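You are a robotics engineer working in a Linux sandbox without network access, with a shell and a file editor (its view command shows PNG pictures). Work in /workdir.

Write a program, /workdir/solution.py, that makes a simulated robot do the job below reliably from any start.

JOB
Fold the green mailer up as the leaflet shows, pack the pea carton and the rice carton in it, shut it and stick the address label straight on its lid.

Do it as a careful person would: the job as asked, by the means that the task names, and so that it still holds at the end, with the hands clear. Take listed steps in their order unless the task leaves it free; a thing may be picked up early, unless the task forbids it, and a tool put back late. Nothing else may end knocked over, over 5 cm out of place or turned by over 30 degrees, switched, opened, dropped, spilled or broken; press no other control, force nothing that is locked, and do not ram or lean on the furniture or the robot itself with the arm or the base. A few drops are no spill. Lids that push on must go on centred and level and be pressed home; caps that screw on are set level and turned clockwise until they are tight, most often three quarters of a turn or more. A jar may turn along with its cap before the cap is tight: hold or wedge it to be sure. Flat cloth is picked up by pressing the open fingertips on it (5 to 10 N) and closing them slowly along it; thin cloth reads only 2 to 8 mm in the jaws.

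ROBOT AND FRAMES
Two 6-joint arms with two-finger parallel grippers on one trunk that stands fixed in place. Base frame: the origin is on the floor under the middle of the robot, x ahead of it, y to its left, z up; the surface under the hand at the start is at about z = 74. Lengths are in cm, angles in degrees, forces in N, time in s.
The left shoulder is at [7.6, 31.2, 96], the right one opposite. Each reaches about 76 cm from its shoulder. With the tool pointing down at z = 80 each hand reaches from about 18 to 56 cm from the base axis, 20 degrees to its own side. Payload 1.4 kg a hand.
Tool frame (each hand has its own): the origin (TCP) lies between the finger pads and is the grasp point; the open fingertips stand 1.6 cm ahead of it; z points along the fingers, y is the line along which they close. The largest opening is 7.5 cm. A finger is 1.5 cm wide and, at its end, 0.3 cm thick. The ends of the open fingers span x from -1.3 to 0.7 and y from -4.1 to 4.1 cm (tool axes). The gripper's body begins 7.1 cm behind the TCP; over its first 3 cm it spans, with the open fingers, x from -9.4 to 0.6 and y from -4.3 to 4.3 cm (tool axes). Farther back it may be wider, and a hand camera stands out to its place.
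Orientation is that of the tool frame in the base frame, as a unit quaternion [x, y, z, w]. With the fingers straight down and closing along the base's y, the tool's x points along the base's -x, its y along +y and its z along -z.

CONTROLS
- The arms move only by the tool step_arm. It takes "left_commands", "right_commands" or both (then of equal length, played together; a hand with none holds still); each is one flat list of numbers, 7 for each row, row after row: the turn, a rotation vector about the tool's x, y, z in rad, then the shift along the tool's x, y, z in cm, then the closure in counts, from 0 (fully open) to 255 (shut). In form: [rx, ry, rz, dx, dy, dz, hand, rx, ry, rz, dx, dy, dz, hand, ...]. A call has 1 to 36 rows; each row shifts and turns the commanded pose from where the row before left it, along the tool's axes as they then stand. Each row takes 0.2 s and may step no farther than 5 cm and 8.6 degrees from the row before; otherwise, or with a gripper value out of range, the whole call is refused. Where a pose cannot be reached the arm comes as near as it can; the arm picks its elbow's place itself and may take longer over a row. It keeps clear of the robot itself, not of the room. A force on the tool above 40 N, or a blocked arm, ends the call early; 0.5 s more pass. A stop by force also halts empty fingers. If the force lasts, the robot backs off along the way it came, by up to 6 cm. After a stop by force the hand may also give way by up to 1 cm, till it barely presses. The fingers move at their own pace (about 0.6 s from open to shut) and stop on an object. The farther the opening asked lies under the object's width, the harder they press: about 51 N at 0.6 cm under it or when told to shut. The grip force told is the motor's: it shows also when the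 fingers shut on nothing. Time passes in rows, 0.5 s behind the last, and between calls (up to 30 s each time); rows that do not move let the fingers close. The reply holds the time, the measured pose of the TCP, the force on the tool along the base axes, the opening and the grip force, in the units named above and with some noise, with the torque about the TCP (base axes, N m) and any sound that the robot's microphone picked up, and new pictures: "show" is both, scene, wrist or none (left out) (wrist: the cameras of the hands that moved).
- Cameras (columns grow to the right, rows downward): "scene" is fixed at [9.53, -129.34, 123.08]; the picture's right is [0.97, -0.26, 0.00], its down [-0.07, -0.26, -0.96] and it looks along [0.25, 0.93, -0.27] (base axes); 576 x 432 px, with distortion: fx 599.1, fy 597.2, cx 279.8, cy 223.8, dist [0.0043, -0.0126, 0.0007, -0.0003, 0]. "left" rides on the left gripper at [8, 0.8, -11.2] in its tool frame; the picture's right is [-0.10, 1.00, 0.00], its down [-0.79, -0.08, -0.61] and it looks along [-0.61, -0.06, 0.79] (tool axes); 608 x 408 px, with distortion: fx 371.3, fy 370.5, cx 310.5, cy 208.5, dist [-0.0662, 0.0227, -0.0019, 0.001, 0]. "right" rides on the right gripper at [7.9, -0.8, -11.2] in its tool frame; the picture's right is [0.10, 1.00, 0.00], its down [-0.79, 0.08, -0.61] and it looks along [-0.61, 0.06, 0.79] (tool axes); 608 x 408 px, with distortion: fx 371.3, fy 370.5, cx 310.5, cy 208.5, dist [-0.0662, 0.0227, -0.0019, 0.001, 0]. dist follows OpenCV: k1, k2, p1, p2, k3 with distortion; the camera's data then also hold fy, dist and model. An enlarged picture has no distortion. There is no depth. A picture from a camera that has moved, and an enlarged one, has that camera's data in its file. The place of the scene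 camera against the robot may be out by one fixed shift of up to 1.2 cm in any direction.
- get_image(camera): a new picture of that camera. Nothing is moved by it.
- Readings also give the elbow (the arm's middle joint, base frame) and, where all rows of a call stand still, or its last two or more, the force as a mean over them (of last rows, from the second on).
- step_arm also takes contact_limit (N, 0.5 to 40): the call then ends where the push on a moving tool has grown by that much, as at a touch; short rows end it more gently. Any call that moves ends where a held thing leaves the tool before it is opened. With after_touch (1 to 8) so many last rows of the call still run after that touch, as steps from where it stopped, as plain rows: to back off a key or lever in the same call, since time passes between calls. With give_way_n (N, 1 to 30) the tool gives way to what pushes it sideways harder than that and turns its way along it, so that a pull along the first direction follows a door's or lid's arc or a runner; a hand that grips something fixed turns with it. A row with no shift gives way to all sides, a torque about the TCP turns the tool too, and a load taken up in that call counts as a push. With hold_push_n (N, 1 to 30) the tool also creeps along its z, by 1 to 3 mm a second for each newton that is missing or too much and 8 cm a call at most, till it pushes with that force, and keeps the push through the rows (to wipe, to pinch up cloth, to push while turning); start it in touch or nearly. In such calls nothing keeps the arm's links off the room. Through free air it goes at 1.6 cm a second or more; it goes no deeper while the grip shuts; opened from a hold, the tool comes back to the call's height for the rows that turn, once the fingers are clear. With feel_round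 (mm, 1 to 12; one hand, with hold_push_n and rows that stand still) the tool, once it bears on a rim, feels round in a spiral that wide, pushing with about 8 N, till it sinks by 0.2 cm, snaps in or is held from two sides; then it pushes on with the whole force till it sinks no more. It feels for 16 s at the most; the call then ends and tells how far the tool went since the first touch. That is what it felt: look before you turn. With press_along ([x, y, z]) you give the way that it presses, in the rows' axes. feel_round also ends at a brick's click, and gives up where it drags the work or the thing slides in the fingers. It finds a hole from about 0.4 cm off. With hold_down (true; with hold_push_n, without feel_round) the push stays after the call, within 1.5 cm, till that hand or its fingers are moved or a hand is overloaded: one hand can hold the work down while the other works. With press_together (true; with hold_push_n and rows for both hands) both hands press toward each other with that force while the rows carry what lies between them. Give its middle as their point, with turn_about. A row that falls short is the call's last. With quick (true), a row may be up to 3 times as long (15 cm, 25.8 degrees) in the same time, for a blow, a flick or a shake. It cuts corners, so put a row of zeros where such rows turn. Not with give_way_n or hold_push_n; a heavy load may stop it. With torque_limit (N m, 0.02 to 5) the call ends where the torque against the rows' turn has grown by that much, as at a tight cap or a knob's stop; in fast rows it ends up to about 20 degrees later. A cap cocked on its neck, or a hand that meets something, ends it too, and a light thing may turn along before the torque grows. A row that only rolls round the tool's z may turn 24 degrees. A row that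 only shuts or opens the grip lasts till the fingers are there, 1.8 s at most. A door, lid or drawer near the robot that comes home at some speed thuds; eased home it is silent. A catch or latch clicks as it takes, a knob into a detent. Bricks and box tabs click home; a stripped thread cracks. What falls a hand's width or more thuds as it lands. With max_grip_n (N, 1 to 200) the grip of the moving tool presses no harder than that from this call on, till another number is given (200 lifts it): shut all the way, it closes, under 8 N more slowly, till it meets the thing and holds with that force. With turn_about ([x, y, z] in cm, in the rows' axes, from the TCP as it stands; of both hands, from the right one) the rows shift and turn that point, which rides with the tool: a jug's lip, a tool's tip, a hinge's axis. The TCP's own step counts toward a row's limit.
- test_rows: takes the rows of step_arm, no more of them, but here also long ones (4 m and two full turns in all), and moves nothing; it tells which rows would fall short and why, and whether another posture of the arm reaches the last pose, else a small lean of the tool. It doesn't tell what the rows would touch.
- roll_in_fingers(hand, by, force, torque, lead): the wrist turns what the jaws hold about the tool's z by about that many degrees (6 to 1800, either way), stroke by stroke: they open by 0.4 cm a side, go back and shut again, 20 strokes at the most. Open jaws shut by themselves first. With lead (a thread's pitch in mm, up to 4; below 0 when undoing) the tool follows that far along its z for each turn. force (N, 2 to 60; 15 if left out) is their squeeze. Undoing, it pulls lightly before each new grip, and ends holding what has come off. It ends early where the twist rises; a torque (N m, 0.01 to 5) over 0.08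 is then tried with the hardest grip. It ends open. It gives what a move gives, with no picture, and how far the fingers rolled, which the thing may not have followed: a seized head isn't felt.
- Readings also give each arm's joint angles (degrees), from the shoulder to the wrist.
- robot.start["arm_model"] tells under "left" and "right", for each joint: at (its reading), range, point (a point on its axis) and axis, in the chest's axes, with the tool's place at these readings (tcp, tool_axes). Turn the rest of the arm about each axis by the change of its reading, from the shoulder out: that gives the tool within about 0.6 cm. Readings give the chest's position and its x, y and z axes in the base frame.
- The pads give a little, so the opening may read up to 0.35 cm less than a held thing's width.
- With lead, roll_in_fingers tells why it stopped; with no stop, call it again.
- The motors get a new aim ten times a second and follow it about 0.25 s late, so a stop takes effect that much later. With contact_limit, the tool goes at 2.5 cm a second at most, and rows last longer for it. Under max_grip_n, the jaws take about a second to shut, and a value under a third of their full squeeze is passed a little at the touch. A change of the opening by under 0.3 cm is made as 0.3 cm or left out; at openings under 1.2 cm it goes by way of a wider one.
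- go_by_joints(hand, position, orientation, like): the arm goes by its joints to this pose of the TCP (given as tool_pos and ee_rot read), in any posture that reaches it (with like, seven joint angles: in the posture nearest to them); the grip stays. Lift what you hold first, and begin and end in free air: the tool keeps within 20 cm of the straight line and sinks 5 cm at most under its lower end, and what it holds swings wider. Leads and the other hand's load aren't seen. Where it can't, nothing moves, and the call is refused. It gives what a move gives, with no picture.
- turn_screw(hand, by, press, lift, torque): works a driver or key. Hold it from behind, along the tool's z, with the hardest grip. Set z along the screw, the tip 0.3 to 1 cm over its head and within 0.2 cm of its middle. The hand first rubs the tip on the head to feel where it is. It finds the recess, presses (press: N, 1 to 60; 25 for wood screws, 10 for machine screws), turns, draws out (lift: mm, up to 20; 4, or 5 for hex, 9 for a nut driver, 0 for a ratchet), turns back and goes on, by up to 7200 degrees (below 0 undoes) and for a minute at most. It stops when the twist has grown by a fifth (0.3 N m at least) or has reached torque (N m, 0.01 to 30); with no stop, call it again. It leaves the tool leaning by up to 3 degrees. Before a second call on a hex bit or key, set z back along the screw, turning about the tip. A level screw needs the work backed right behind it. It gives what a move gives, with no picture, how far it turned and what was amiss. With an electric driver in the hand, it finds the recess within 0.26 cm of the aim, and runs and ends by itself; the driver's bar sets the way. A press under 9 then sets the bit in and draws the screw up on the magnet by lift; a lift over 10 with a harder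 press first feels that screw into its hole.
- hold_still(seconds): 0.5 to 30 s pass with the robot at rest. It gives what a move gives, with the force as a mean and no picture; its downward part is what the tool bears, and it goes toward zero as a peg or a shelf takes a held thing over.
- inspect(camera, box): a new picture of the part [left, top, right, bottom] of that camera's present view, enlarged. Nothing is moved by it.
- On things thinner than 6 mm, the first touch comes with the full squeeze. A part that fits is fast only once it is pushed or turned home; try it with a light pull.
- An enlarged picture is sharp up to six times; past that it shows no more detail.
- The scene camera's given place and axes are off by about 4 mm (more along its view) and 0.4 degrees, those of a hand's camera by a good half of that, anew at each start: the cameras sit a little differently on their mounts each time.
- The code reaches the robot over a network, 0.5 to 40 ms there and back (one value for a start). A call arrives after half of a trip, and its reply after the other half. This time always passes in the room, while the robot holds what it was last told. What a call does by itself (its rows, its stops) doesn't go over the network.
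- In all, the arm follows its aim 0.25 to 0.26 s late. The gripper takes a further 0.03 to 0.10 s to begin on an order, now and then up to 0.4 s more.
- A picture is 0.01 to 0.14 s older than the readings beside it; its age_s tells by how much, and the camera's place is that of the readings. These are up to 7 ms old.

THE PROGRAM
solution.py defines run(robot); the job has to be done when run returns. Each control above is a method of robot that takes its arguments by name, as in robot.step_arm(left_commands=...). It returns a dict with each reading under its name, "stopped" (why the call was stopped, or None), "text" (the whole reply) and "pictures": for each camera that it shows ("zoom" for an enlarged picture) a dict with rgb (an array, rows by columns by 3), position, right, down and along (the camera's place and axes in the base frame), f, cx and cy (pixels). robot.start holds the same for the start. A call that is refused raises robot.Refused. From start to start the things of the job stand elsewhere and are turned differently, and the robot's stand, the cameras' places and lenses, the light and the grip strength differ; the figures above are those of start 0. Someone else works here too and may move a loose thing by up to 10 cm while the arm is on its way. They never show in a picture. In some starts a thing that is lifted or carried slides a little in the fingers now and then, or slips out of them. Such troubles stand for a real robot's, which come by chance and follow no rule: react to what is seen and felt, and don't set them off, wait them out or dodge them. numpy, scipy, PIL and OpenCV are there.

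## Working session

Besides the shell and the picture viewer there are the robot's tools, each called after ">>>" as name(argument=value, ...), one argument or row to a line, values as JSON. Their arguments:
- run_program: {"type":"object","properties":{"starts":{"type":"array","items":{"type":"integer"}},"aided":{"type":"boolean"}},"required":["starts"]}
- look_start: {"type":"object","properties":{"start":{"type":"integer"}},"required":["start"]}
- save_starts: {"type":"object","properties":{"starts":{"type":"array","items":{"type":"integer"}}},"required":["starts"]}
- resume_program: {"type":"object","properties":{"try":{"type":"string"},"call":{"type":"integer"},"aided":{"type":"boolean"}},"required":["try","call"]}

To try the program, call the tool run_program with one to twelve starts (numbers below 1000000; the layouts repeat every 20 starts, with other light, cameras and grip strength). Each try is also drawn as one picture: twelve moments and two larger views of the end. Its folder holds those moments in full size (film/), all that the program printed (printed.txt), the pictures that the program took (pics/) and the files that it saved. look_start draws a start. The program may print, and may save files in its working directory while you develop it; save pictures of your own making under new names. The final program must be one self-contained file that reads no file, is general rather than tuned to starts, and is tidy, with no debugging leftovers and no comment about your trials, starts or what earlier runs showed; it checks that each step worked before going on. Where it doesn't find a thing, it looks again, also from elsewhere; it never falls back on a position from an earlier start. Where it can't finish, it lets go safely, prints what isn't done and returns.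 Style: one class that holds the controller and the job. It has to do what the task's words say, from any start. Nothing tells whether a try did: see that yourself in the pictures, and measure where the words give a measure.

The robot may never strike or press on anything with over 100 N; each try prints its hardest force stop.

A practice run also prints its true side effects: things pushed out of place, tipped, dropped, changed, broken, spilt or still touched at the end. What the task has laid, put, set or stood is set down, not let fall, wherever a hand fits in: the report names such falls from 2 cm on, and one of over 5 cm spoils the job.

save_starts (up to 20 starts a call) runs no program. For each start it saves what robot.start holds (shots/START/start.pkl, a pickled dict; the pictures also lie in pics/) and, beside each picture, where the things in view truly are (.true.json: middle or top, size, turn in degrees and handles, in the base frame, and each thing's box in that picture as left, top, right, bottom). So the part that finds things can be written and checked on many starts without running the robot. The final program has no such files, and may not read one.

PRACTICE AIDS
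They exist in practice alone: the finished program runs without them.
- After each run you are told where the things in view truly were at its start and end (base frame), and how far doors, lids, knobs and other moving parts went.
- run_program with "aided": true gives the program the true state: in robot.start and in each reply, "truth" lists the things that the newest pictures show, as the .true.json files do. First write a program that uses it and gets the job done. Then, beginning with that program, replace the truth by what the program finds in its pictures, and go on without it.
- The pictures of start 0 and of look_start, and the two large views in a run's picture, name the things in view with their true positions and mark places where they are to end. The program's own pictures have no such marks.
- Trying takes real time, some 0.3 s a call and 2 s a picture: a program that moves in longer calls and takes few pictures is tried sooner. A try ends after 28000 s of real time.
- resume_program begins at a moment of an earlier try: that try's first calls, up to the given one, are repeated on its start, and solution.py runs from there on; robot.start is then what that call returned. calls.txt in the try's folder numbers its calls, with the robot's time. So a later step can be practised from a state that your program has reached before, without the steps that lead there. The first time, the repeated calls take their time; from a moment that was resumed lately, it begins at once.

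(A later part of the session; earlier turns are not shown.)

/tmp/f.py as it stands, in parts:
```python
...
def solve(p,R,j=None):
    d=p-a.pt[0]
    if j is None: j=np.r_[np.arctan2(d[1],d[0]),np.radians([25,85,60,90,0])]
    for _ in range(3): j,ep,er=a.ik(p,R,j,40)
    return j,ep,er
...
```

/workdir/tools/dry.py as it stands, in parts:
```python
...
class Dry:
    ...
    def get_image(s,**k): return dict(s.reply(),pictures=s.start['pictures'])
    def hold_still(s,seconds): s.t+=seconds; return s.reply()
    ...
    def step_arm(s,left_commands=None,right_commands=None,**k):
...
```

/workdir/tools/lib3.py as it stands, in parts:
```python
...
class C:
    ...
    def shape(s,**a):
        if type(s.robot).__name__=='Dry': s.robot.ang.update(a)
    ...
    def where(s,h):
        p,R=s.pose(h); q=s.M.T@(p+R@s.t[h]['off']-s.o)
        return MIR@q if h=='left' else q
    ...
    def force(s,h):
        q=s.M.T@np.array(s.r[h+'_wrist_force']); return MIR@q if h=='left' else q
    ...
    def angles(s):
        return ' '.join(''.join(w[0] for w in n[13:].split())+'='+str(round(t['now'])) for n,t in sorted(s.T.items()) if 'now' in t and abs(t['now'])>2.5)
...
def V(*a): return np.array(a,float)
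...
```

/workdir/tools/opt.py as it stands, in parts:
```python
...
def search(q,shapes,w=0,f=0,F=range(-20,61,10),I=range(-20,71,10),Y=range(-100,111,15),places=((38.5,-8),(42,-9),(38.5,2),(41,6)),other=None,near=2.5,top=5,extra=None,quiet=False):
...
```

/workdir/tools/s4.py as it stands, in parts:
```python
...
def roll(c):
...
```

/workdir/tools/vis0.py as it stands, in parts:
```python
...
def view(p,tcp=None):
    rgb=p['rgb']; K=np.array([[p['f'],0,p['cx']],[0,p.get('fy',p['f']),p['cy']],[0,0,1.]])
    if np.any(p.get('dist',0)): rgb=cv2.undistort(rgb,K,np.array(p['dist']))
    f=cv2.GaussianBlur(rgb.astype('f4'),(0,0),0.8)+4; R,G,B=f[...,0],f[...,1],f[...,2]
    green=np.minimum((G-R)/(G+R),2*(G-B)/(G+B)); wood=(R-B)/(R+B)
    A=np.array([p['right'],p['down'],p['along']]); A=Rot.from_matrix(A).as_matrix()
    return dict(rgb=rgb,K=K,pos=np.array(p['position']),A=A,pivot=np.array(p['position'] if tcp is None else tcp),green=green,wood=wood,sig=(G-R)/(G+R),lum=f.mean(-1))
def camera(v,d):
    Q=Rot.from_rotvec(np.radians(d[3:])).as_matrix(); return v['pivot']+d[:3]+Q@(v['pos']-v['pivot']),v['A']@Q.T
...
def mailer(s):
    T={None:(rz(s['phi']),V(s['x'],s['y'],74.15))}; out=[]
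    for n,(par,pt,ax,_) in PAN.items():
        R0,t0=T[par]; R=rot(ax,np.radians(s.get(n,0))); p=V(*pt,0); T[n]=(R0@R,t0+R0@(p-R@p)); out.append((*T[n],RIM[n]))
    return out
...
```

```bash
cd /workdir
cat > /tmp/t3.py <<'E'
import sys,pickle; sys.path.insert(0,'/workdir/tools')
from vis0 import *; from geo import truth
ims=[]
for s,h in ((0,'left'),(1,'left'),(5,'left'),(14,'left'),(18,'left'),(9,'left'),(5,'right'),(13,'right'),(17,'right')):
    st=pickle.load(open(f'/workdir/shots/{s}/start.pkl','rb')); v=view(st['pictures'][h]); f=cv2.GaussianBlur(v['rgb'].astype('f4'),(0,0),0.8)+4
    g=v['green']>0.08; gain=V(79,117,89)/np.median(f[g],0); f=f*(gain/gain.mean()).astype('f4'); R,G,B=f.transpose(2,0,1); warm=(R-B)/(R+B); lum=f.mean(-1); lum/=np.median(lum[warm>0.2]); print(s,h,(gain/gain.mean()).round(2),np.percentile(warm[warm>0.16],[10,50,90]).round(2).tolist())
    a=cv2.applyColorMap(np.clip(warm/0.5*255,0,255).astype('u1'),cv2.COLORMAP_TURBO); b=cv2.applyColorMap(np.clip(lum/2*255,0,255).astype('u1'),cv2.COLORMAP_TURBO)
    ims.append(cv2.resize(np.vstack([np.clip(f,0,255).astype('u1')[:330,:,::-1],a[:330],b[:330]]),None,fx=0.62,fy=0.62,interpolation=cv2.INTER_AREA))
ims.append(cv2.resize(cv2.applyColorMap(np.linspace(255,0,256).astype('u1')[:,None],cv2.COLORMAP_TURBO),ims[0].shape[1::-1]))
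cv2.imwrite('/tmp/s.png',np.vstack([np.hstack(ims[i:i+5]) for i in (0,5)]))
E
python3 /tmp/t3.py
```

```text
0 left [0.9 1.  1.1] [0.19, 0.25, 0.3]
1 left [1.1 1.  0.9] [0.21, 0.25, 0.28]
5 left [1. 1. 1.] [0.2, 0.23, 0.26]
14 left [0.9 1.  1.1] [0.2, 0.25, 0.28]
18 left [0.9 1.  1.1] [0.19, 0.23, 0.29]
9 left [0.9 1.  1.1] [0.21, 0.25, 0.38]
5 right [1. 1. 1.] [0.19, 0.24, 0.27]
13 right [1. 1. 1.] [0.2, 0.24, 0.26]
17 right [1. 1. 1.] [0.18, 0.23, 0.28]
```

View /tmp/s.png

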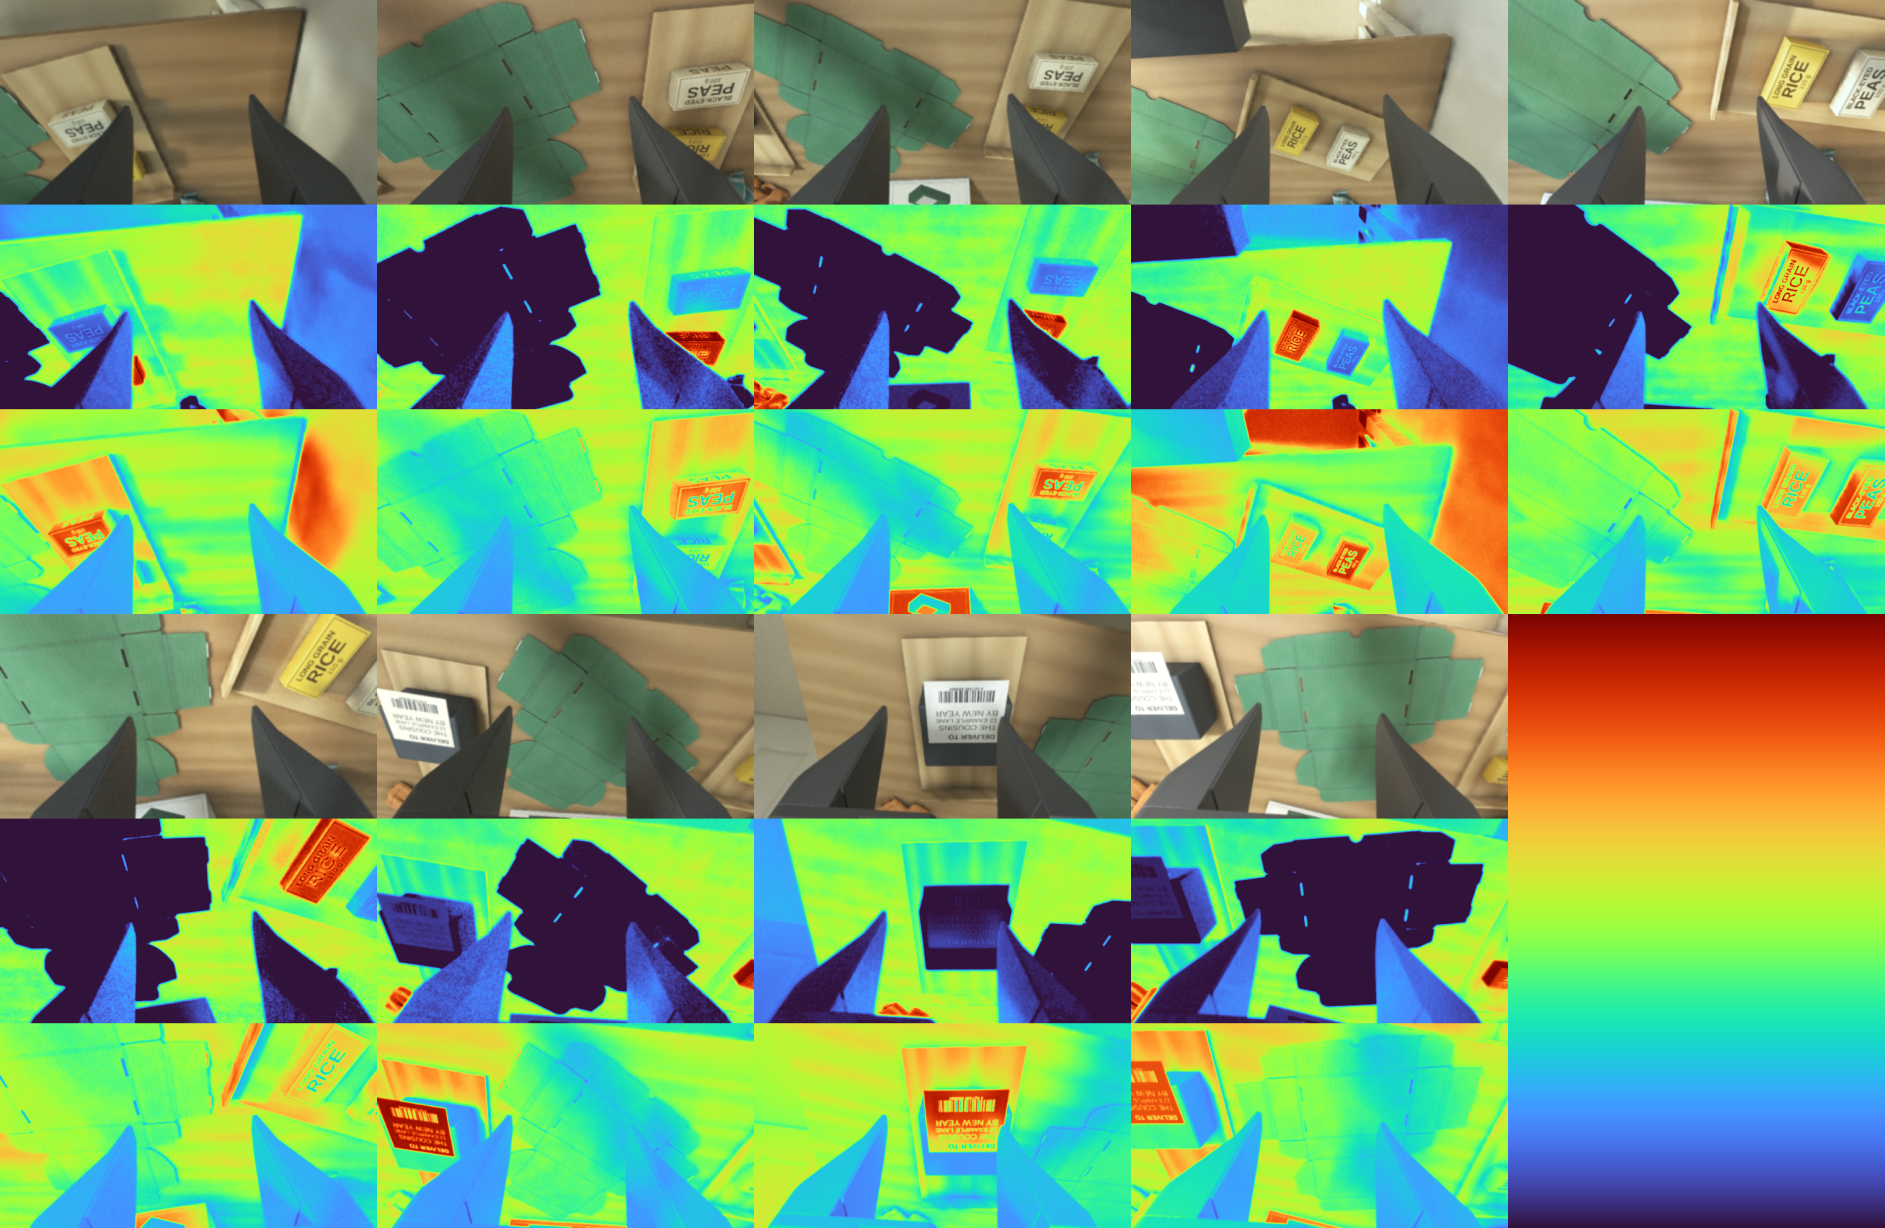

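```bash
mkdir -p /workdir/src; cd /workdir/src; cat > a_head.py <<'E'
"""Fold the green mailer up, pack the two cartons in it, shut it and stick the label on its lid.

Lengths are in cm, angles in degrees and forces in N. Most moves are given in the mailer's frame:
the origin lies on the table under the middle of its base, u points to the lid and v to the left.
They are written for the right hand and are mirrored for the left one.
"""
import re

import cv2
import numpy as np
from scipy.spatial.transform import Rotation

HANDS = ('left', 'right')
TABLE = 74.0
MIRROR = np.diag([1.0, -1.0, 1.0])

# The six joints: stiffness in N m/rad, then the friction and the sag that a command has to lead by.
JOINTS = [0, 1, 3, 4, 5, 6]
STIFFNESS = np.array([70, 75, 80, 11, 11, 10.0])
FRICTION = np.radians([0.21, 0.6, 0.5, 0.32, 0.38, 0.32])
SAG = np.radians([0, 0.05, -0.22, 0, 0, 0])

# The calibration: for each arm six joint zeros and its camera's mount, the scene camera's pose
# and the height of the robot over the table. These are their spreads before anything is seen.
SLOT = {'left': 0, 'right': 12, 'scene': 24}
SPREAD = np.array(2 * [0.6, 1.3, 1.8, 2.2, 2, 2, 0.2, 0.2, 0.2, 0.25, 0.25, 0.25]
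                  + [1, 1, 1, 0.4, 0.4, 0.4, 0.2])

CARD_COLOUR = np.array([79.0, 117.0, 89.0])
CARTON = (9.5, 5.4, 2.8)
BOARD = (32.0, 17.0)
FEEDER_TOP = 8.4
LID_TOP = 5.6


def vec(*values):
    return np.array(values, float)


def sind(angle):
    return np.sin(np.radians(angle))


def cosd(angle):
    return np.cos(np.radians(angle))


def turn(axis, angle):
    """Matrix of a turn about a unit axis."""
    x, y, z = axis
    cross = np.array([[0, -z, y], [z, 0, -x], [-y, x, 0]], float)
    return np.eye(3) + sind(angle) * cross + (1 - cosd(angle)) * cross @ cross


def rx(angle):
    return turn((1, 0, 0), angle)


def ry(angle):
    return turn((0, 1, 0), angle)


def rz(angle):
    return turn((0, 0, 1), angle)


def spin(degrees):
    """Matrix of a rotation vector in degrees."""
    size = np.linalg.norm(degrees)
    return turn(degrees / size, size) if size > 1e-9 else np.eye(3)


def rotvec(matrix):
    """Rotation vector of a matrix, in radians."""
    sine = vec(matrix[2, 1] - matrix[1, 2], matrix[0, 2] - matrix[2, 0], matrix[1, 0] - matrix[0, 1]) / 2
    size = np.linalg.norm(sine)
    if size < 1e-4:
        return Rotation.from_matrix(matrix).as_rotvec()
    return sine * np.arctan2(size, (np.trace(matrix) - 1) / 2) / size


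def lean(forward=0.0, inward=0.0, yaw=0.0):
    """A hand that points down, turned by yaw (0: it closes along v), then tilted in and forward."""
    return ry(-forward) @ rx(inward) @ rz(yaw) @ np.diag([-1.0, 1.0, -1.0])


def via(point, axes, width=0.0, finger=0, rows=1, force=(0, 0, 0), tip=1.6):
    """A waypoint for the middle of the fingertips, or for the pad of the finger at tool y = +-1."""
    return dict(point=vec(*point), axes=axes, width=width, rows=rows, force=vec(*force),
                offset=vec(0, finger * width / 2, tip))


def face(outline):
    """The corners of a flat outline, points along its rim and the rim's direction at each."""
    corners = np.array([(u, v, 0) for u, v in outline], float)
    if np.cross(corners, np.roll(corners, -1, 0)).sum() < 0:
        corners = corners[::-1]
    points, along = [], []
    for a, b in zip(corners, np.roll(corners, -1, 0)):
        length = np.linalg.norm(b - a)
        count = max(1, round(length / 0.7))
        points += [a + (b - a) * (i + 0.5) / count for i in range(count)]
        along += [(b - a) / length] * count
    return corners, np.array(points), np.array(along)


def rectangle(u0, u1, v0, v1):
    return [(u0, v0), (u1, v0), (u1, v1), (u0, v1)]


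def blank():
    """The mailer's panels, lying flat: name -> (parent, point on the crease, its axis, face)."""
    def both_halves(half):
        return face(half + [(u, -v) for u, v in half[::-1]])

    panels = {
        'base': (None, vec(6.15, 0, 0), (0, 1, 0), face(rectangle(-6.15, 6.15, -10.3, 10.3))),
        'front': ('base', vec(-6.15, 0, 0), (0, 1, 0),
                  both_halves([(-10.45, 0.4), (-10.8, 0.9), (-11.48, 1.15), (-11.48, 10), (-6.15, 10)])),
        'back': ('base', vec(6.15, 0, 0), (0, -1, 0), face(rectangle(6.15, 11.5, -10, 10))),
        'lid': ('back', vec(11.5, 0, 0), (0, -1, 0), face(rectangle(11.5, 23.5, -9.3, 9.3))),
        'flap': ('lid', vec(23.5, 0, 0), (0, -1, 0),
                 both_halves([(28.15, 6.65), (27.42, 8.2), (26.1, 8.75), (23.5, 8.78)]))}
    ear = [(6.45, 10), (11.26, 10), (11.05, 13.3), (9.7, 15.78), (6.5, 15.79)]
    wing = [(11.82, 9.3), (22.8, 9.3), (21.26, 13.6), (16.76, 13.6), (14.15, 12.27), (12.36, 10.73)]
    for side, sign in (('left ', 1), ('right ', -1)):
        for name, parent, crease, outline in (
                ('back ear', 'back', 10, ear),
                ('front ear', 'front', 10, [(-u, v) for u, v in ear]),
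                ('wall', 'base', 10.3, rectangle(-6.2, 6.2, 10.3, 15.7)),
                ('top', side + 'wall', 15.7, rectangle(-5.87, 5.87, 15.7, 16.3)),
                ('inner', side + 'top', 16.3, [(-5.86, 16.3), (5.86, 16.3), (5.58, 21.5), (-5.58, 21.5)]),
                ('wing', 'lid', 9.3, wing)):
            panels[side + name] = (parent, vec(0, sign * crease, 0), (sign, 0, 0),
                                   face([(u, sign * v) for u, v in outline]))
    return panels


PANELS = blank()
CARTON_FACES = [(axes, offset, face(rectangle(-a / 2, a / 2, -b / 2, b / 2))) for axes, offset, a, b in (
    (np.eye(3), vec(0, 0, CARTON[2] / 2), CARTON[0], CARTON[1]),
    (rx(90), vec(0, CARTON[1] / 2, 0), CARTON[0], CARTON[2]),
    (rx(90), vec(0, -CARTON[1] / 2, 0), CARTON[0], CARTON[2]),
    (ry(90), vec(CARTON[0] / 2, 0, 0), CARTON[2], CARTON[1]),
    (ry(90), vec(-CARTON[0] / 2, 0, 0), CARTON[2], CARTON[1]))]
# The label's origin is the middle of the line where its loose end bends.
LABEL_FACE = face(rectangle(0, 6.15, -5, 5))
LABEL_END = face(rectangle(-3.05, 0, -5, 5))

PARK = via((-3, -19, 19), lean(8, 5, 80), 7.5)


class MailerJob:
    """The controller of both arms, the vision and the steps of the job."""

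    def __init__(self, robot):
        self.robot = robot
        self.reading = robot.start
        self.chain = {hand: self.read_chain(hand) for hand in HANDS}
        self.calibration = np.zeros(len(SPREAD))
        self.covariance = np.diag(SPREAD ** 2)
        self.gain = {camera: np.ones(3) for camera in SLOT}
        self.scene = robot.start['pictures']['scene']
        self.mailer = dict(x=42.0, y=0.0, z=0.15, yaw=0.0)
        self.doubt = {}
        self.found = {}
        self.edge = None
        self.carrying = None
        self.heard = ''
        self.work, self.other = 'right', 'left'
        self.set_frame(self.mailer)
        self.aim, self.sent, self.joints, self.lead, self.friction, self.last = {}, {}, {}, {}, {}, {}
        self.unsure = set()
        for hand in HANDS:
            self.restart(hand)

E
cat > b_ctrl.py <<'E'
    # ------------------------------------------------------------------ kinematics

    def read_chain(self, hand):
        model, chest = self.robot.start['arm_model'][hand], vec(*self.robot.start['chest position'])
        axes = np.array(model['axis'], float)[JOINTS]
        return dict(at=np.radians(model['at'])[JOINTS], range=np.radians(model['range'])[JOINTS],
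                    points=np.array(model['point'])[JOINTS] + chest, tcp=chest + model['tcp'],
                    axes=axes / np.linalg.norm(axes, axis=1)[:, None],
                    tool=Rotation.from_matrix(np.array(model['tool_axes']).T).as_matrix())

    def forward(self, hand, joints):
        """The tool's place and axes, and a point and the axis of each joint."""
        chain = self.chain[hand]
        turned, shift, points, axes = np.eye(3), np.zeros(3), [], []
        for point, axis, angle in zip(chain['points'], chain['axes'], np.degrees(joints - chain['at'])):
            points.append(turned @ point + shift)
            axes.append(turned @ axis)
            step = turn(axis, angle)
            shift = shift + turned @ (point - step @ point)
            turned = turned @ step
        return turned @ chain['tcp'] + shift, turned @ chain['tool'], np.array(points), np.array(axes)

    def inverse(self, hand, place, tool, joints, lead=0.0):
        """Joints that come nearest to a pose, and how far short they fall in cm and in degrees."""
        limits = self.chain[hand]['range'] + (self.zeros(hand) - lead)[:, None]
        low = limits[:, 0] + np.radians([3, 3, 15, 2.5, 3, 3])
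        high = limits[:, 1] - np.radians([3, 3, 3, 2.5, 3, 3])
        joints = np.clip(joints, low, high)
        for _ in range(30):
            at, axes, points, joint_axes = self.forward(hand, joints)
            error = np.r_[place - self.height() - at, 6 * rotvec(tool @ axes.T)]
            jacobian = np.vstack([np.cross(joint_axes, at - points).T, 6 * joint_axes.T])
            damping = (0.2 + 12 * min(np.linalg.norm(error), 1)) * np.eye(6)
            for _ in range(2):
                step = np.linalg.solve(jacobian.T @ jacobian + damping, jacobian.T @ error)
                blocked = ((joints <= low) & (step < 0)) | ((joints >= high) & (step > 0))
                if not blocked.any():
                    break
                jacobian[:, blocked] = 0
            size = np.abs(step).max()
            joints = np.clip(joints + step * 0.3 / max(size, 0.3), low, high)
            if size < 2e-3:
                break
        return joints, np.linalg.norm(error[:3]), np.degrees(np.linalg.norm(error[3:]) / 6)

    def shortfall(self, hand, waypoint):
        """How badly the arm misses a waypoint, and the joints that it would take."""
        goal = self.in_base(hand, waypoint)
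        way = goal['place'] - self.chain[hand]['points'][0]
        joints = np.r_[np.arctan2(way[1], way[0]) * self.chain[hand]['axes'][0][2], np.radians([25, 85, 60, 90, 0])]
        for _ in range(4):
            joints, cm, degrees = self.inverse(hand, goal['place'], goal['axes'], joints)
        return cm + degrees / 3, joints

    def zeros(self, hand):
        return np.radians(self.calibration[SLOT[hand]:SLOT[hand] + 6])

    def height(self):
        return vec(0, 0, self.calibration[-1])

    def read_joints(self, hand):
        return np.radians(self.reading[hand + '_joint angles'])[JOINTS]

    def read_pose(self, hand):
        return vec(*self.reading[hand + '_tool_pos']), Rotation.from_quat(self.reading[hand + '_ee_rot']).as_matrix()

    def pose(self, hand):
        """Where the tool truly is: its reading, corrected by the calibration."""
        place, axes = self.read_pose(hand)
        read = self.forward(hand, self.read_joints(hand))
        true = self.forward(hand, self.read_joints(hand) + self.zeros(hand))
        return place + true[0] - read[0] + self.height(), true[1] @ read[1].T @ axes

    # ------------------------------------------------------------------ motion

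    def set_frame(self, thing, z=0.0):
        self.origin, self.axes = vec(thing['x'], thing['y'], TABLE + z), rz(thing['yaw'])

    def use(self, hand):
        self.work, self.other = hand, HANDS[hand == 'left']

    def in_base(self, hand, waypoint):
        if 'place' in waypoint:
            return waypoint
        side = MIRROR if hand == 'left' else np.eye(3)
        axes, offset = self.axes @ side @ waypoint['axes'] @ side, side @ waypoint['offset']
        return dict(waypoint, axes=axes, offset=offset, force=self.axes @ side @ waypoint['force'],
                    place=self.origin + self.axes @ side @ waypoint['point'] - axes @ offset)

    def local(self, hand, point):
        """A point of the base frame in the terms of this hand's waypoints."""
        return (MIRROR if hand == 'left' else np.eye(3)) @ self.axes.T @ (point - self.origin)

    def tip(self, hand=None):
        """Where the point of the hand is that its last waypoint was given for."""
        hand = hand or self.work
        place, axes = self.pose(hand)
        return self.local(hand, place + axes @ self.aim[hand]['offset'])

    def width(self, hand=None):
        return self.reading[(hand or self.work) + '_width']

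    def restart(self, hand, sent=None):
        """Plan on from where the hand stands."""
        place, axes = self.pose(hand)
        before = self.aim.get(hand, dict(width=self.width(hand), offset=vec(0, 0, 1.6)))
        self.aim[hand] = dict(before, place=place, axes=axes, force=np.zeros(3), rows=1)
        self.sent[hand] = sent or self.read_pose(hand)
        self.joints[hand] = self.last[hand] = self.read_joints(hand) + self.zeros(hand)
        self.lead[hand], self.friction[hand] = np.zeros(6), np.zeros(6)
        self.unsure.add(hand)

    def command(self, hand, goal):
        """The pose to ask for so that the soft arm comes to the goal and pushes with its force."""
        joints = self.inverse(hand, goal['place'], goal['axes'], self.joints[hand], self.lead[hand])[0]
        place, axes, points, joint_axes = self.forward(hand, joints)
        levers = np.cross(joint_axes, place + axes @ goal['offset'] - points)
        spring = levers @ goal['force'] / 100 / STIFFNESS
        spring /= max(1, np.linalg.norm(spring @ levers) / 8.5, np.linalg.norm(spring @ joint_axes) / 0.26)
        self.friction[hand] = np.clip(self.friction[hand] + (joints + spring - self.last[hand]) / 0.007, -1, 1)
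        self.joints[hand], self.last[hand] = joints, joints + spring
        self.lead[hand] = spring + self.friction[hand] * FRICTION + SAG
        return self.forward(hand, joints + self.lead[hand] - self.zeros(hand))[:2]

    def plan(self, ways):
        """Rows for each hand, the pose that each row asks for and the waypoint that it leads to."""
        rows, poses, leads_to = {hand: [] for hand in ways}, {hand: [] for hand in ways}, []
        for index in range(max(len(way) for way in ways.values())):
            count, legs = 1, {}
            for hand, way in ways.items():
                start, end = self.aim[hand], way[min(index, len(way) - 1)]
                twist = np.degrees(rotvec(start['axes'].T @ end['axes']))
                legs[hand], self.aim[hand] = (start, end, twist), end
                count = int(np.ceil(max(count, end['rows'] if index < len(way) else 1, np.linalg.norm(twist) / 7,
                                        np.linalg.norm(end['place'] - start['place']) / 3,
                                        np.linalg.norm(end['force'] - start['force']) / 5)))
            for part in np.arange(1, count + 1) / count:
                steps = {}
                for hand, (start, end, twist) in legs.items():
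                    goal = {key: start[key] + part * (end[key] - start[key])
                            for key in ('place', 'width', 'offset', 'force')}
                    place, axes = self.command(hand, dict(goal, axes=start['axes'] @ spin(part * twist)))
                    steps[hand] = (place - self.sent[hand][0], rotvec(self.sent[hand][1].T @ axes),
                                   round(255 * (1 - np.clip(goal['width'], 0, 7.5) / 7.5)))
                split = 1 + int(max(max(np.linalg.norm(shift) / 4.8, np.linalg.norm(twist) / 0.145)
                                    for shift, twist, _ in steps.values()))
                leads_to += [index] * split
                for hand, (shift, twist, closure) in steps.items():
                    for _ in range(split):
                        place, axes = self.sent[hand]
                        rows[hand].append([*twist / split, *axes.T @ shift / split, closure])
                        self.sent[hand] = place + shift / split, axes @ spin(np.degrees(twist / split))
                        poses[hand].append(self.sent[hand])
        return rows, poses, leads_to

    def move(self, work=(), other=(), grip=None, resumed=0, **named):
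        """Take the hands through their waypoints together. Raises RuntimeError where they can't."""
        named = {**named, **{hand: way for hand, way in ((self.work, work), (self.other, other)) if way}}
        ways = {hand: [self.in_base(hand, point) for point in way] for hand, way in named.items()}
        rows, poses, leads_to = self.plan(ways)
        for first in range(0, len(leads_to), 36):
            order = {hand + '_commands': np.ravel(rows[hand][first:first + 36]).tolist() for hand in ways}
            self.reading = self.robot.step_arm(show='none', **order, **({'max_grip_n': grip} if grip else {}))
            self.heard += self.reading['text']
            stopped = self.reading['stopped']
            short = re.search(r'out of reach.*?row (\d+)', self.reading['text'])
            if not stopped and not short:
                continue
            holding = {hand: self.aim[hand] for hand in HANDS if hand not in ways}
            row = short if not stopped else re.search(r'row (\d+)', stopped)
            row = min(first + (int(row.group(1)) - 1 if row else 0), len(leads_to) - 1)
            for hand in ways:
                self.restart(hand, None if stopped else poses[hand][row])
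                self.aim[hand]['width'] = 7.5 * (1 - rows[hand][row][6] / 255)
            if stopped and ('left the tool' not in stopped or self.carrying) or resumed > 3:
                for hand in holding if stopped else ():
                    self.restart(hand)
                raise RuntimeError(stopped or 'a pose is out of reach')
            for hand, aim in holding.items():
                if stopped and self.reading[hand + '_wrist_force'][2] < -0.55 * aim['force'][2] > 0:
                    self.restart(hand)
                    self.move(**{hand: [aim]})
            index = leads_to[row] + (not stopped)
            if index <= leads_to[-1]:
                self.move(grip=grip, resumed=resumed + 1,
                          **{hand: way[min(index, len(way) - 1):] for hand, way in ways.items()})
            return

    def both(self, way):
        self.move(left=way, right=way)

    def wait(self, seconds):
        self.reading = self.robot.hold_still(seconds=seconds)

    def resync(self):
        """In free air, give each hand whose commanded pose is in doubt an absolute one."""
        for hand in sorted(self.unsure):
            place, axes = self.read_pose(hand)
            place = place + vec(0, 0, 0.5)
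            try:
                self.reading = self.robot.go_by_joints(
                    hand=hand, position=place.tolist(), like=list(self.reading[hand + '_joint angles']),
                    orientation=Rotation.from_matrix(axes).as_quat().tolist())
            except self.robot.Refused:
                continue
            self.restart(hand, (place, axes))
            self.unsure.discard(hand)

    def rise(self, hand, height=14.0, back=0.0, width=None):
        """Waypoints that take the push off a hand, draw it back along its fingers and lift it."""
        place, axes = self.pose(hand)
        here = dict(self.aim[hand], place=place, axes=axes, force=np.zeros(3), rows=3)
        here['width'] = here['width'] if width is None else width
        place = place - back * axes[:, 2] + vec(0, 0, 1.5)
        high = vec(place[0], place[1], max(place[2], TABLE + height))
        return [here, dict(here, place=place, rows=2), dict(here, place=high, rows=1)]

    def park(self):
        """Take both hands up beside the mailer, from where their cameras see it."""
        self.set_frame(self.mailer)
        self.both([PARK])
        self.resync()

    def retreat(self):
        """Let go of whatever is pinched and get clear of the work."""
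        for _ in range(2):
            try:
                self.move(grip=200, **{hand: self.rise(hand, 19, 4, min(7.5, self.width(hand) + 1.5))
                                       for hand in HANDS})
                self.carrying = None
                return self.park()
            except (RuntimeError, self.robot.Refused):
                for hand in HANDS:
                    self.restart(hand)

    def press(self, hand, point, axes, force, above=9.0):
        """Come down on a point with shut fingers and keep pushing on it."""
        point = vec(*point)
        self.move(**{hand: [via(point + (0, 0, above), axes), via(point + (0, 0, 2), axes)]})
        self.move(**{hand: [via(point, axes, rows=3), via(point, axes, rows=5, force=(0, 0, -force))]})

E
cat > c_vis.py <<'E'
    # ------------------------------------------------------------------ vision

    def view(self, camera, picture=None):
        """A picture, undistorted and white-balanced on the card, with its calibrated camera."""
        if picture is None and camera == 'scene':
            picture = self.zoom(self.origin + self.axes @ vec(5, 0, 5), 31)
        elif picture is None:
            picture = self.robot.get_image(camera=camera)['pictures'][camera]
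        lens = np.array([[picture['f'], 0, picture['cx']],
                         [0, picture.get('fy', picture['f']), picture['cy']], [0, 0, 1]], float)
        rgb = picture['rgb']
        if np.any(picture.get('dist', 0)):
            rgb = cv2.undistort(rgb, lens, vec(*picture['dist']))
        rgb = cv2.GaussianBlur(rgb.astype(np.float32), (0, 0), 0.9) + 4
        card = (rgb[..., 1] > 1.2 * rgb[..., 0]) & (rgb[..., 1] > 1.1 * rgb[..., 2])
        if card.sum() > 4000:
            gain = CARD_COLOUR / np.median(rgb[card], axis=0)
            self.gain[camera] = gain / gain.mean()
        red, green, blue = np.moveaxis(rgb * self.gain[camera].astype(np.float32), -1, 0)
        warmth, light = (red - blue) / (red + blue), (red + green + blue) / 3
        wood = warmth > 0.18
        view = dict(camera=camera, lens=lens, warmth=warmth, greenness=(green - red) / (green + red),
                    blueness=(blue - green) / (blue + green), maps={},
                    light=light / np.median(light[wood] if wood.sum() > 4000 else light))
        return dict(view, **self.camera_pose(camera, picture))

    def zoom(self, point, radius):
        """An enlarged picture of the scene camera's view round a point."""
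        scene, way = self.scene, point - self.scene['position']
        scale = scene['f'] / max(way @ scene['along'], 30)
        height, width = scene['rgb'].shape[:2]
        half = vec(1, height / width) * min(radius * scale, width / 2)
        middle = vec(scene['cx'], scene['cy']) + scale * vec(way @ scene['right'], way @ scene['down'])
        middle = np.clip(middle, half, vec(width, height) - half)
        box = [int(value) for value in (*(middle - half), *(middle + half))]
        return self.robot.inspect(camera='scene', box=box)['pictures']['zoom']

    def camera_pose(self, camera, picture):
        """The camera's true pose, and how a shift and a turn of it depend on the calibration."""
        place = vec(*picture['position'])
        axes = Rotation.from_matrix(np.array([picture['right'], picture['down'], picture['along']]).T).as_matrix()
        slot, jacobian = SLOT[camera], np.zeros((6, len(SPREAD)))
        jacobian[2, -1] = 1
        if camera == 'scene':
            error = self.calibration[slot:slot + 6]
            jacobian[:, slot:slot + 6] = np.eye(6)
            place = place + error[:3] + self.height()
            return dict(place=place, axes=spin(error[3:]) @ axes, pivot=place, jacobian=jacobian,
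                        noise=np.repeat([0.05, 0.02], 3))
        (read_place, read_axes), (tcp, tool) = self.read_pose(camera), self.pose(camera)
        mount = self.calibration[slot + 6:slot + 12]
        place = tcp + tool @ (read_axes.T @ (place - read_place) + mount[:3])
        _, _, points, joint_axes = self.forward(camera, self.read_joints(camera) + self.zeros(camera))
        jacobian[:, slot:slot + 6] = np.vstack([np.radians(np.cross(joint_axes, tcp - points)).T, joint_axes.T])
        jacobian[:3, slot + 6:slot + 9] = jacobian[3:, slot + 9:slot + 12] = tool
        jacobian[:3, slot + 9:slot + 12] = np.radians(np.cross(tool.T, tcp - place)).T
        return dict(place=place, axes=tool @ spin(mount[3:]) @ read_axes.T @ axes, pivot=tcp, jacobian=jacobian,
                    noise=np.repeat([0.1, 0.25], 3))

    @staticmethod
    def colours(view, kind):
        """Maps of a view: above 0 on the thing's colour; and 1 on it, -1 beside it, 0 where it may be hidden."""
        if kind not in view['maps']:
            warmth, light, greenness = view['warmth'], view['light'], view['greenness']
            if kind == 'mailer':
                inside = np.minimum(greenness - 0.04, -2 * view['blueness'] - 0.04)
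            elif kind == 'rice':
                inside = np.minimum(warmth - 0.35, greenness + 0.14)
            elif kind == 'pea':
                inside = np.min([0.155 - warmth, warmth - 0.02, (light - 0.8) / 4, 0.05 - greenness], axis=0)
            else:
                inside = np.minimum(0.09 - warmth, (light - 1.1) / 6)
            if kind != 'mailer':
                inside = cv2.morphologyEx(cv2.medianBlur(inside, 3), cv2.MORPH_CLOSE, np.ones((13, 13), np.uint8))
            clear = (warmth > 0.165) | (light > 0.95) | (kind == 'label')
            if kind != 'mailer':
                clear |= greenness > 0.1
            view['maps'][kind] = inside, np.where(inside > 0, 1, -1.0 * clear).astype(np.float32)
        return view['maps'][kind]

    @staticmethod
    def project(view, points, error=np.zeros(6)):
        """Pixels of points, for the camera shifted and turned about its pivot by error."""
        turned = spin(error[3:])
        place = view['pivot'] + error[:3] + turned @ (view['place'] - view['pivot'])
        seen = (points - place) @ (turned @ view['axes'] @ view['lens'].T)
        return np.clip(seen[..., :2] / np.maximum(seen[..., 2:], 1e-3), -3000, 3000)

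    @staticmethod
    def sample(image, pixels, outside=0.0):
        pixels = pixels.astype(np.float32)
        return cv2.remap(image, pixels[..., 0], pixels[..., 1], cv2.INTER_LINEAR,
                         borderMode=cv2.BORDER_CONSTANT, borderValue=outside)

    @staticmethod
    def faces(kind, state):
        """The flat faces of a thing as (axes, origin, face)."""
        axes = rz(state['yaw']) @ ry(state.get('pitch', 0)) @ rx(state.get('roll', 0))
        origin = vec(state['x'], state['y'], TABLE + state['z'])
        if kind == 'label':
            return [(axes, origin, LABEL_FACE), (axes @ ry(state.get('bend', 0)), origin, LABEL_END)]
        if kind != 'mailer':
            return [(axes @ turned, origin + axes @ offset, flat) for turned, offset, flat in CARTON_FACES]
        placed = {None: (axes, origin)}
        for name, (parent, point, axis, _) in PANELS.items():
            axes, origin = placed[parent]
            folded = turn(axis, state.get(name, 0))
            placed[name] = axes @ folded, origin + axes @ (point - folded @ point)
        return [(*placed[name], panel[3]) for name, panel in PANELS.items()]

    def silhouette(self, view, faces, error=np.zeros(6)):
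        mask = np.zeros(view['light'].shape, np.uint8)
        for axes, origin, (corners, _, _) in faces:
            pixels = self.project(view, corners @ axes.T + origin, error)
            cv2.fillPoly(mask, [(8 * pixels).astype(np.int32)], 1, shift=3)
        return mask

    def cover(self, views, kind, state):
        """Areas in cm2 of the thing's outline in the views that have its colour, and that clearly have not."""
        faces, areas = self.faces(kind, state), np.zeros(2)
        for view in views:
            evidence = self.colours(view, kind)[1][self.silhouette(view, faces) > 0]
            scale = np.linalg.norm(faces[0][1] - view['place']) / view['lens'][0, 0]
            areas += scale ** 2 * vec((evidence > 0).sum(), (evidence < 0).sum())
        return areas

    def locate(self, views, kind, state, span, swing):
        """Try the thing at all places within span and all turns within swing; give the best."""
        faces, centre = self.faces(kind, state), vec(state['x'], state['y'], 0)
        points = np.vstack([(0.8 * flat[1] + 0.2 * flat[0].mean(0)) @ axes.T + origin for axes, origin, flat in faces])
        points = points[::1 + len(points) // 160] - centre
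        weights = np.ones(len(points)) / len(points)
        if kind != 'mailer':
            middle = points.mean(0)
            ring = points[::2] + 3.2 * vec(1, 1, 0) * (points[::2] - middle) / np.linalg.norm(
                (points[::2] - middle)[:, :2], axis=1, keepdims=True).clip(0.5)
            points, weights = np.vstack([points, ring]), np.r_[weights, -0.7 * np.ones(len(ring)) / len(ring)]
        steps = np.arange(-span, span + 0.1, 1.5 if kind == 'mailer' else 1.0)
        shifts = np.array([(x, y, 0) for x in steps for y in steps])
        best = -np.inf, state
        for angle in np.arange(-swing, swing + 0.1, 6 if kind == 'mailer' else 15):
            tried = (points @ rz(angle).T + centre)[None] + shifts[:, None]
            score = -0.003 * np.linalg.norm(shifts, axis=1) - 0.0003 * abs(angle)
            for view in views:
                evidence = self.sample(self.colours(view, kind)[1], self.project(view, tried))
                score += np.where(weights > 0, evidence, np.maximum(evidence, 0)) @ weights
            x, y, _ = centre + shifts[score.argmax()]
            if score.max() > best[0]:
                best = score.max(), dict(state, x=x, y=y, yaw=state['yaw'] + angle)
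        return best[1]

    def edge_offsets(self, view, kind, faces, error, reach):
        """For each rim point on the outline: how far out, in cm, the picture shows the thing's edge."""
        sides = [np.sign((view['place'] - origin) @ axes[:, 2]) for axes, origin, _ in faces]
        skin = 0.15 * (kind == 'mailer')

        def rim(placed):
            return np.vstack([flat[1] @ axes.T + origin + skin * side * axes[:, 2]
                              for (axes, origin, flat), side in zip(placed, sides)])

        points = rim(faces)
        pixels = self.project(view, points, error)
        along = np.vstack([side * flat[2] @ axes.T for (axes, _, flat), side in zip(faces, sides)])
        along = self.project(view, points + 0.05 * along, error) - pixels
        normals = along[:, ::-1] * (-1, 1) / (np.linalg.norm(along, axis=1, keepdims=True) + 1e-9)
        scale = view['lens'][0, 0] / np.linalg.norm(points - view['place'], axis=1)

        def outward(image, distances, outside=0.0):
            return self.sample(image, pixels[:, None] + normals[:, None] * distances[..., None], outside)

        mask = self.silhouette(view, faces, error).astype(np.float32)
        on_outline = (outward(mask, 1.5 + scale[:, None] * vec(0.15, 0.45), 1.0) < 0.3).all(1)
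        inside, evidence = self.colours(view, kind)
        distances = np.maximum(reach * scale, 5)[:, None] * np.linspace(-1, 1, 41)
        margin = np.maximum(0.2 * scale, 2.5)[:, None]
        level = outward(inside, distances)
        edge = ((level[:, :-1] > 0) & (level[:, 1:] <= 0) & (outward(evidence, distances - margin)[:, :-1] > 0.9)
                & (outward(evidence, distances + margin)[:, 1:] < -0.9))
        each, nearest = np.arange(len(points)), np.where(edge, np.abs(distances[:, :-1]), 1e9).argmin(1)
        share = level[each, nearest] / (level[each, nearest] - level[each, nearest + 1] + 1e-9)
        offsets = (distances[each, nearest] + share * (distances[:, 1] - distances[:, 0])) / scale
        seen = on_outline & edge[each, nearest]

        def moved(placed, camera_error):
            return (((self.project(view, rim(placed), camera_error) - pixels) * normals).sum(1) / scale)[seen]

        return offsets[seen], moved

    def fit(self, views, kind, state, free, learn=False):
        """Fit the thing's outline to the views. free: the numbers of its state that may change -> their spread.

        Gives the new state, the spread that is left in those numbers and how many rim points agree.
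        With learn, what the views tell about the cameras and the arms goes into the calibration.
        """
        names, count = list(free), len(free)
        jacobian = np.vstack([view['jacobian'] for view in views])
        cameras = jacobian @ self.covariance @ jacobian.T + np.diag(np.hstack([view['noise'] for view in views]) ** 2)
        prior = np.diag(np.r_[1 / vec(*free.values()) ** 2, np.zeros(len(cameras))])
        prior[count:, count:] = np.linalg.inv(cameras)
        start = np.r_[[state.get(name, 0) for name in names], np.zeros(len(cameras))]
        values, nudge = start.copy(), 0.05
        for reach in (5, 5, 4, 3) * learn + (2.5, 2, 1.5, 1, 0.7, 0.5, 0.4, 0.4):
            state = dict(state, **dict(zip(names, values)))
            faces = self.faces(kind, state)
            nudged = [self.faces(kind, dict(state, **{name: state[name] + nudge})) for name in names]
            normal, gradient, agreeing = prior.copy(), prior @ (start - values), 0
            for index, view in enumerate(views):
                slot = slice(count + 6 * index, count + 6 * index + 6)
                offsets, moved = self.edge_offsets(view, kind, faces, values[slot], reach)
                slopes = np.zeros((len(values), len(offsets)))
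                slopes[:count] = [moved(placed, values[slot]) / nudge for placed in nudged]
                slopes[slot] = [moved(faces, values[slot] + nudge * unit) / nudge for unit in np.eye(6)]
                weights = 1 / (1 + (offsets / (0.3 * reach)) ** 2) / (0.1 + 0.3 * reach) ** 2
                normal += (slopes * weights) @ slopes.T
                gradient += slopes @ (weights * offsets)
                agreeing += (np.abs(offsets) < 0.2).sum()
            values = values + np.linalg.solve(normal, gradient)
        left = np.linalg.inv(normal)
        if learn and agreeing > 120:
            gain = self.covariance @ jacobian.T @ prior[count:, count:]
            self.calibration = self.calibration + gain @ values[count:]
            self.covariance = self.covariance - gain @ (cameras - left[count:, count:]) @ gain.T
        return dict(state, **dict(zip(names, values))), dict(zip(names, np.sqrt(np.diag(left)))), agreeing

    def see_mailer(self, views, angles, span=12, swing=30, learn=False):
        """Update the mailer's pose, and the creases in angles (name -> least and greatest angle)."""
        state = self.locate(views, 'mailer', self.mailer, span, swing)
        if np.hypot(state['x'] - self.mailer['x'], state['y'] - self.mailer['y']) < 2 and abs(
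                state['yaw'] - self.mailer['yaw']) < 7:
            state = dict(self.mailer)
        for name in 2 * list(angles):
            tried = np.r_[state.get(name, 0), np.arange(angles[name][0], angles[name][1] + 1, 10)]
            scores = [self.cover(views, 'mailer', dict(state, **{name: angle})) @ (1, -1)
                      - 0.04 * abs(angle - self.mailer.get(name, 0)) for angle in tried]
            state[name] = tried[np.argmax(scores)]
        free = dict(x=5, y=5, yaw=10, **{name: 10 for name in angles})
        state, doubt, agreeing = self.fit(views, 'mailer', state, free, learn)
        green, missing = self.cover(views, 'mailer', state) if not learn else (1, 0)
        if agreeing < 40 or missing > 0.4 * green:
            return False
        self.mailer, self.doubt = dict(state, yaw=(state['yaw'] + 180) % 360 - 180), doubt
        self.set_frame(self.mailer)
        return True

    def look(self, angles=None, **expected):
        """Park the hands and measure the mailer; where it isn't seen, look again from higher up."""
        self.mailer.update(expected)
        self.park()
        for higher in (None, via((-8, -16, 26), lean(0, 0, 20), 7.5), via((2, -22, 28), lean(10, 0, 60), 7.5)):
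            if higher:
                self.both([higher])
            if self.see_mailer([self.view(camera) for camera in SLOT], angles or {}, *((21, 60) if higher else ())):
                return
        raise RuntimeError('the mailer is not to be seen')

    def see_thing(self, views, kind, guess, span, swing):
        """A carton or the label near the guess, or None."""
        state = self.locate(views, kind, guess, span, swing)
        state, _, agreeing = self.fit(views, kind, state, dict(x=3, y=3, yaw=15, z=0.15 if kind == 'label' else 0.4))
        coloured, missing = self.cover(views, kind, state)
        return state if agreeing >= 18 and coloured > 25 and missing < 0.25 * coloured else None

    def look_down_at(self, hand, x, y, height):
        """A view from this hand of a place on the table."""
        way = vec(x, y) - self.chain[hand]['points'][0][:2]
        self.set_frame(dict(x=x, y=y, yaw=np.degrees(np.arctan2(way[1], way[0])) * 0.7))
        far = np.linalg.norm(way)
        back = np.interp(far, (28, 36, 50, 62), (0, 6, 8, 14))
        self.move(**{hand: [via((-back, 0, height), lean(back - 6), 7.5)]})
        return self.view(hand)

    def find(self, kind):
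        """Look for a carton or the label: where it was last seen, then all over its side of the table."""
        hand, side = ('right', -1) if kind == 'label' else ('left', 1)
        first = dict(z=FEEDER_TOP) if kind == 'label' else dict(z=0.9 + CARTON[2] / 2)
        places = [(42, 40 * side), (54, 28 * side), (36, 52 * side), (56, 48 * side), (34, 26 * side), (44, 14 * side)]
        if kind in self.found:
            places.insert(0, (self.found[kind]['x'], self.found[kind]['y']))
        for x, y in places:
            guess = dict(first, x=x, y=y, yaw=0)
            for span in (20, 8):
                views = [self.look_down_at(hand, guess['x'], guess['y'], first['z'] + 0.4 * span + 15)]
                guess = self.locate(views, kind, dict(guess, yaw=0), span, 45 if kind == 'label' else 90)
                state = self.see_thing(views, kind, guess, 1, 0)
                if state:
                    self.found[kind] = state
                    return state
                if self.cover(views, kind, guess)[0] < 8:
                    break
        raise RuntimeError(f'the {kind} is not to be seen')

    def find_table_edge(self, views):
        """The x of the table's front edge, where the warm wood ends."""
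        xs = np.arange(12, 44, 0.25)
        grid = np.array([[(x, y, TABLE) for y in np.arange(-36, 37, 1.5)] for x in xs])
        steps = []
        for view in views:
            pixels = self.project(view, grid)
            warmth = self.sample(view['warmth'], pixels, np.nan)
            card = self.sample(view['greenness'], pixels) > 0
            gripper = (self.sample(view['light'], pixels) < 0.8) & (warmth < 0.15) & (pixels[..., 1] > 150)
            warmth[card | gripper] = np.nan
            steps.append(np.clip(warmth[6:] - warmth[:-6], -0.1, 0.1))
        steps = np.hstack(steps)
        score = np.nansum(steps, 1) / (np.isfinite(steps).sum(1) + 20)
        if score.max() < 0.025:
            return xs[0]
        return float(np.median(xs[3:-3][score > 0.8 * score.max()]))

E
```

```text
(no output)
```

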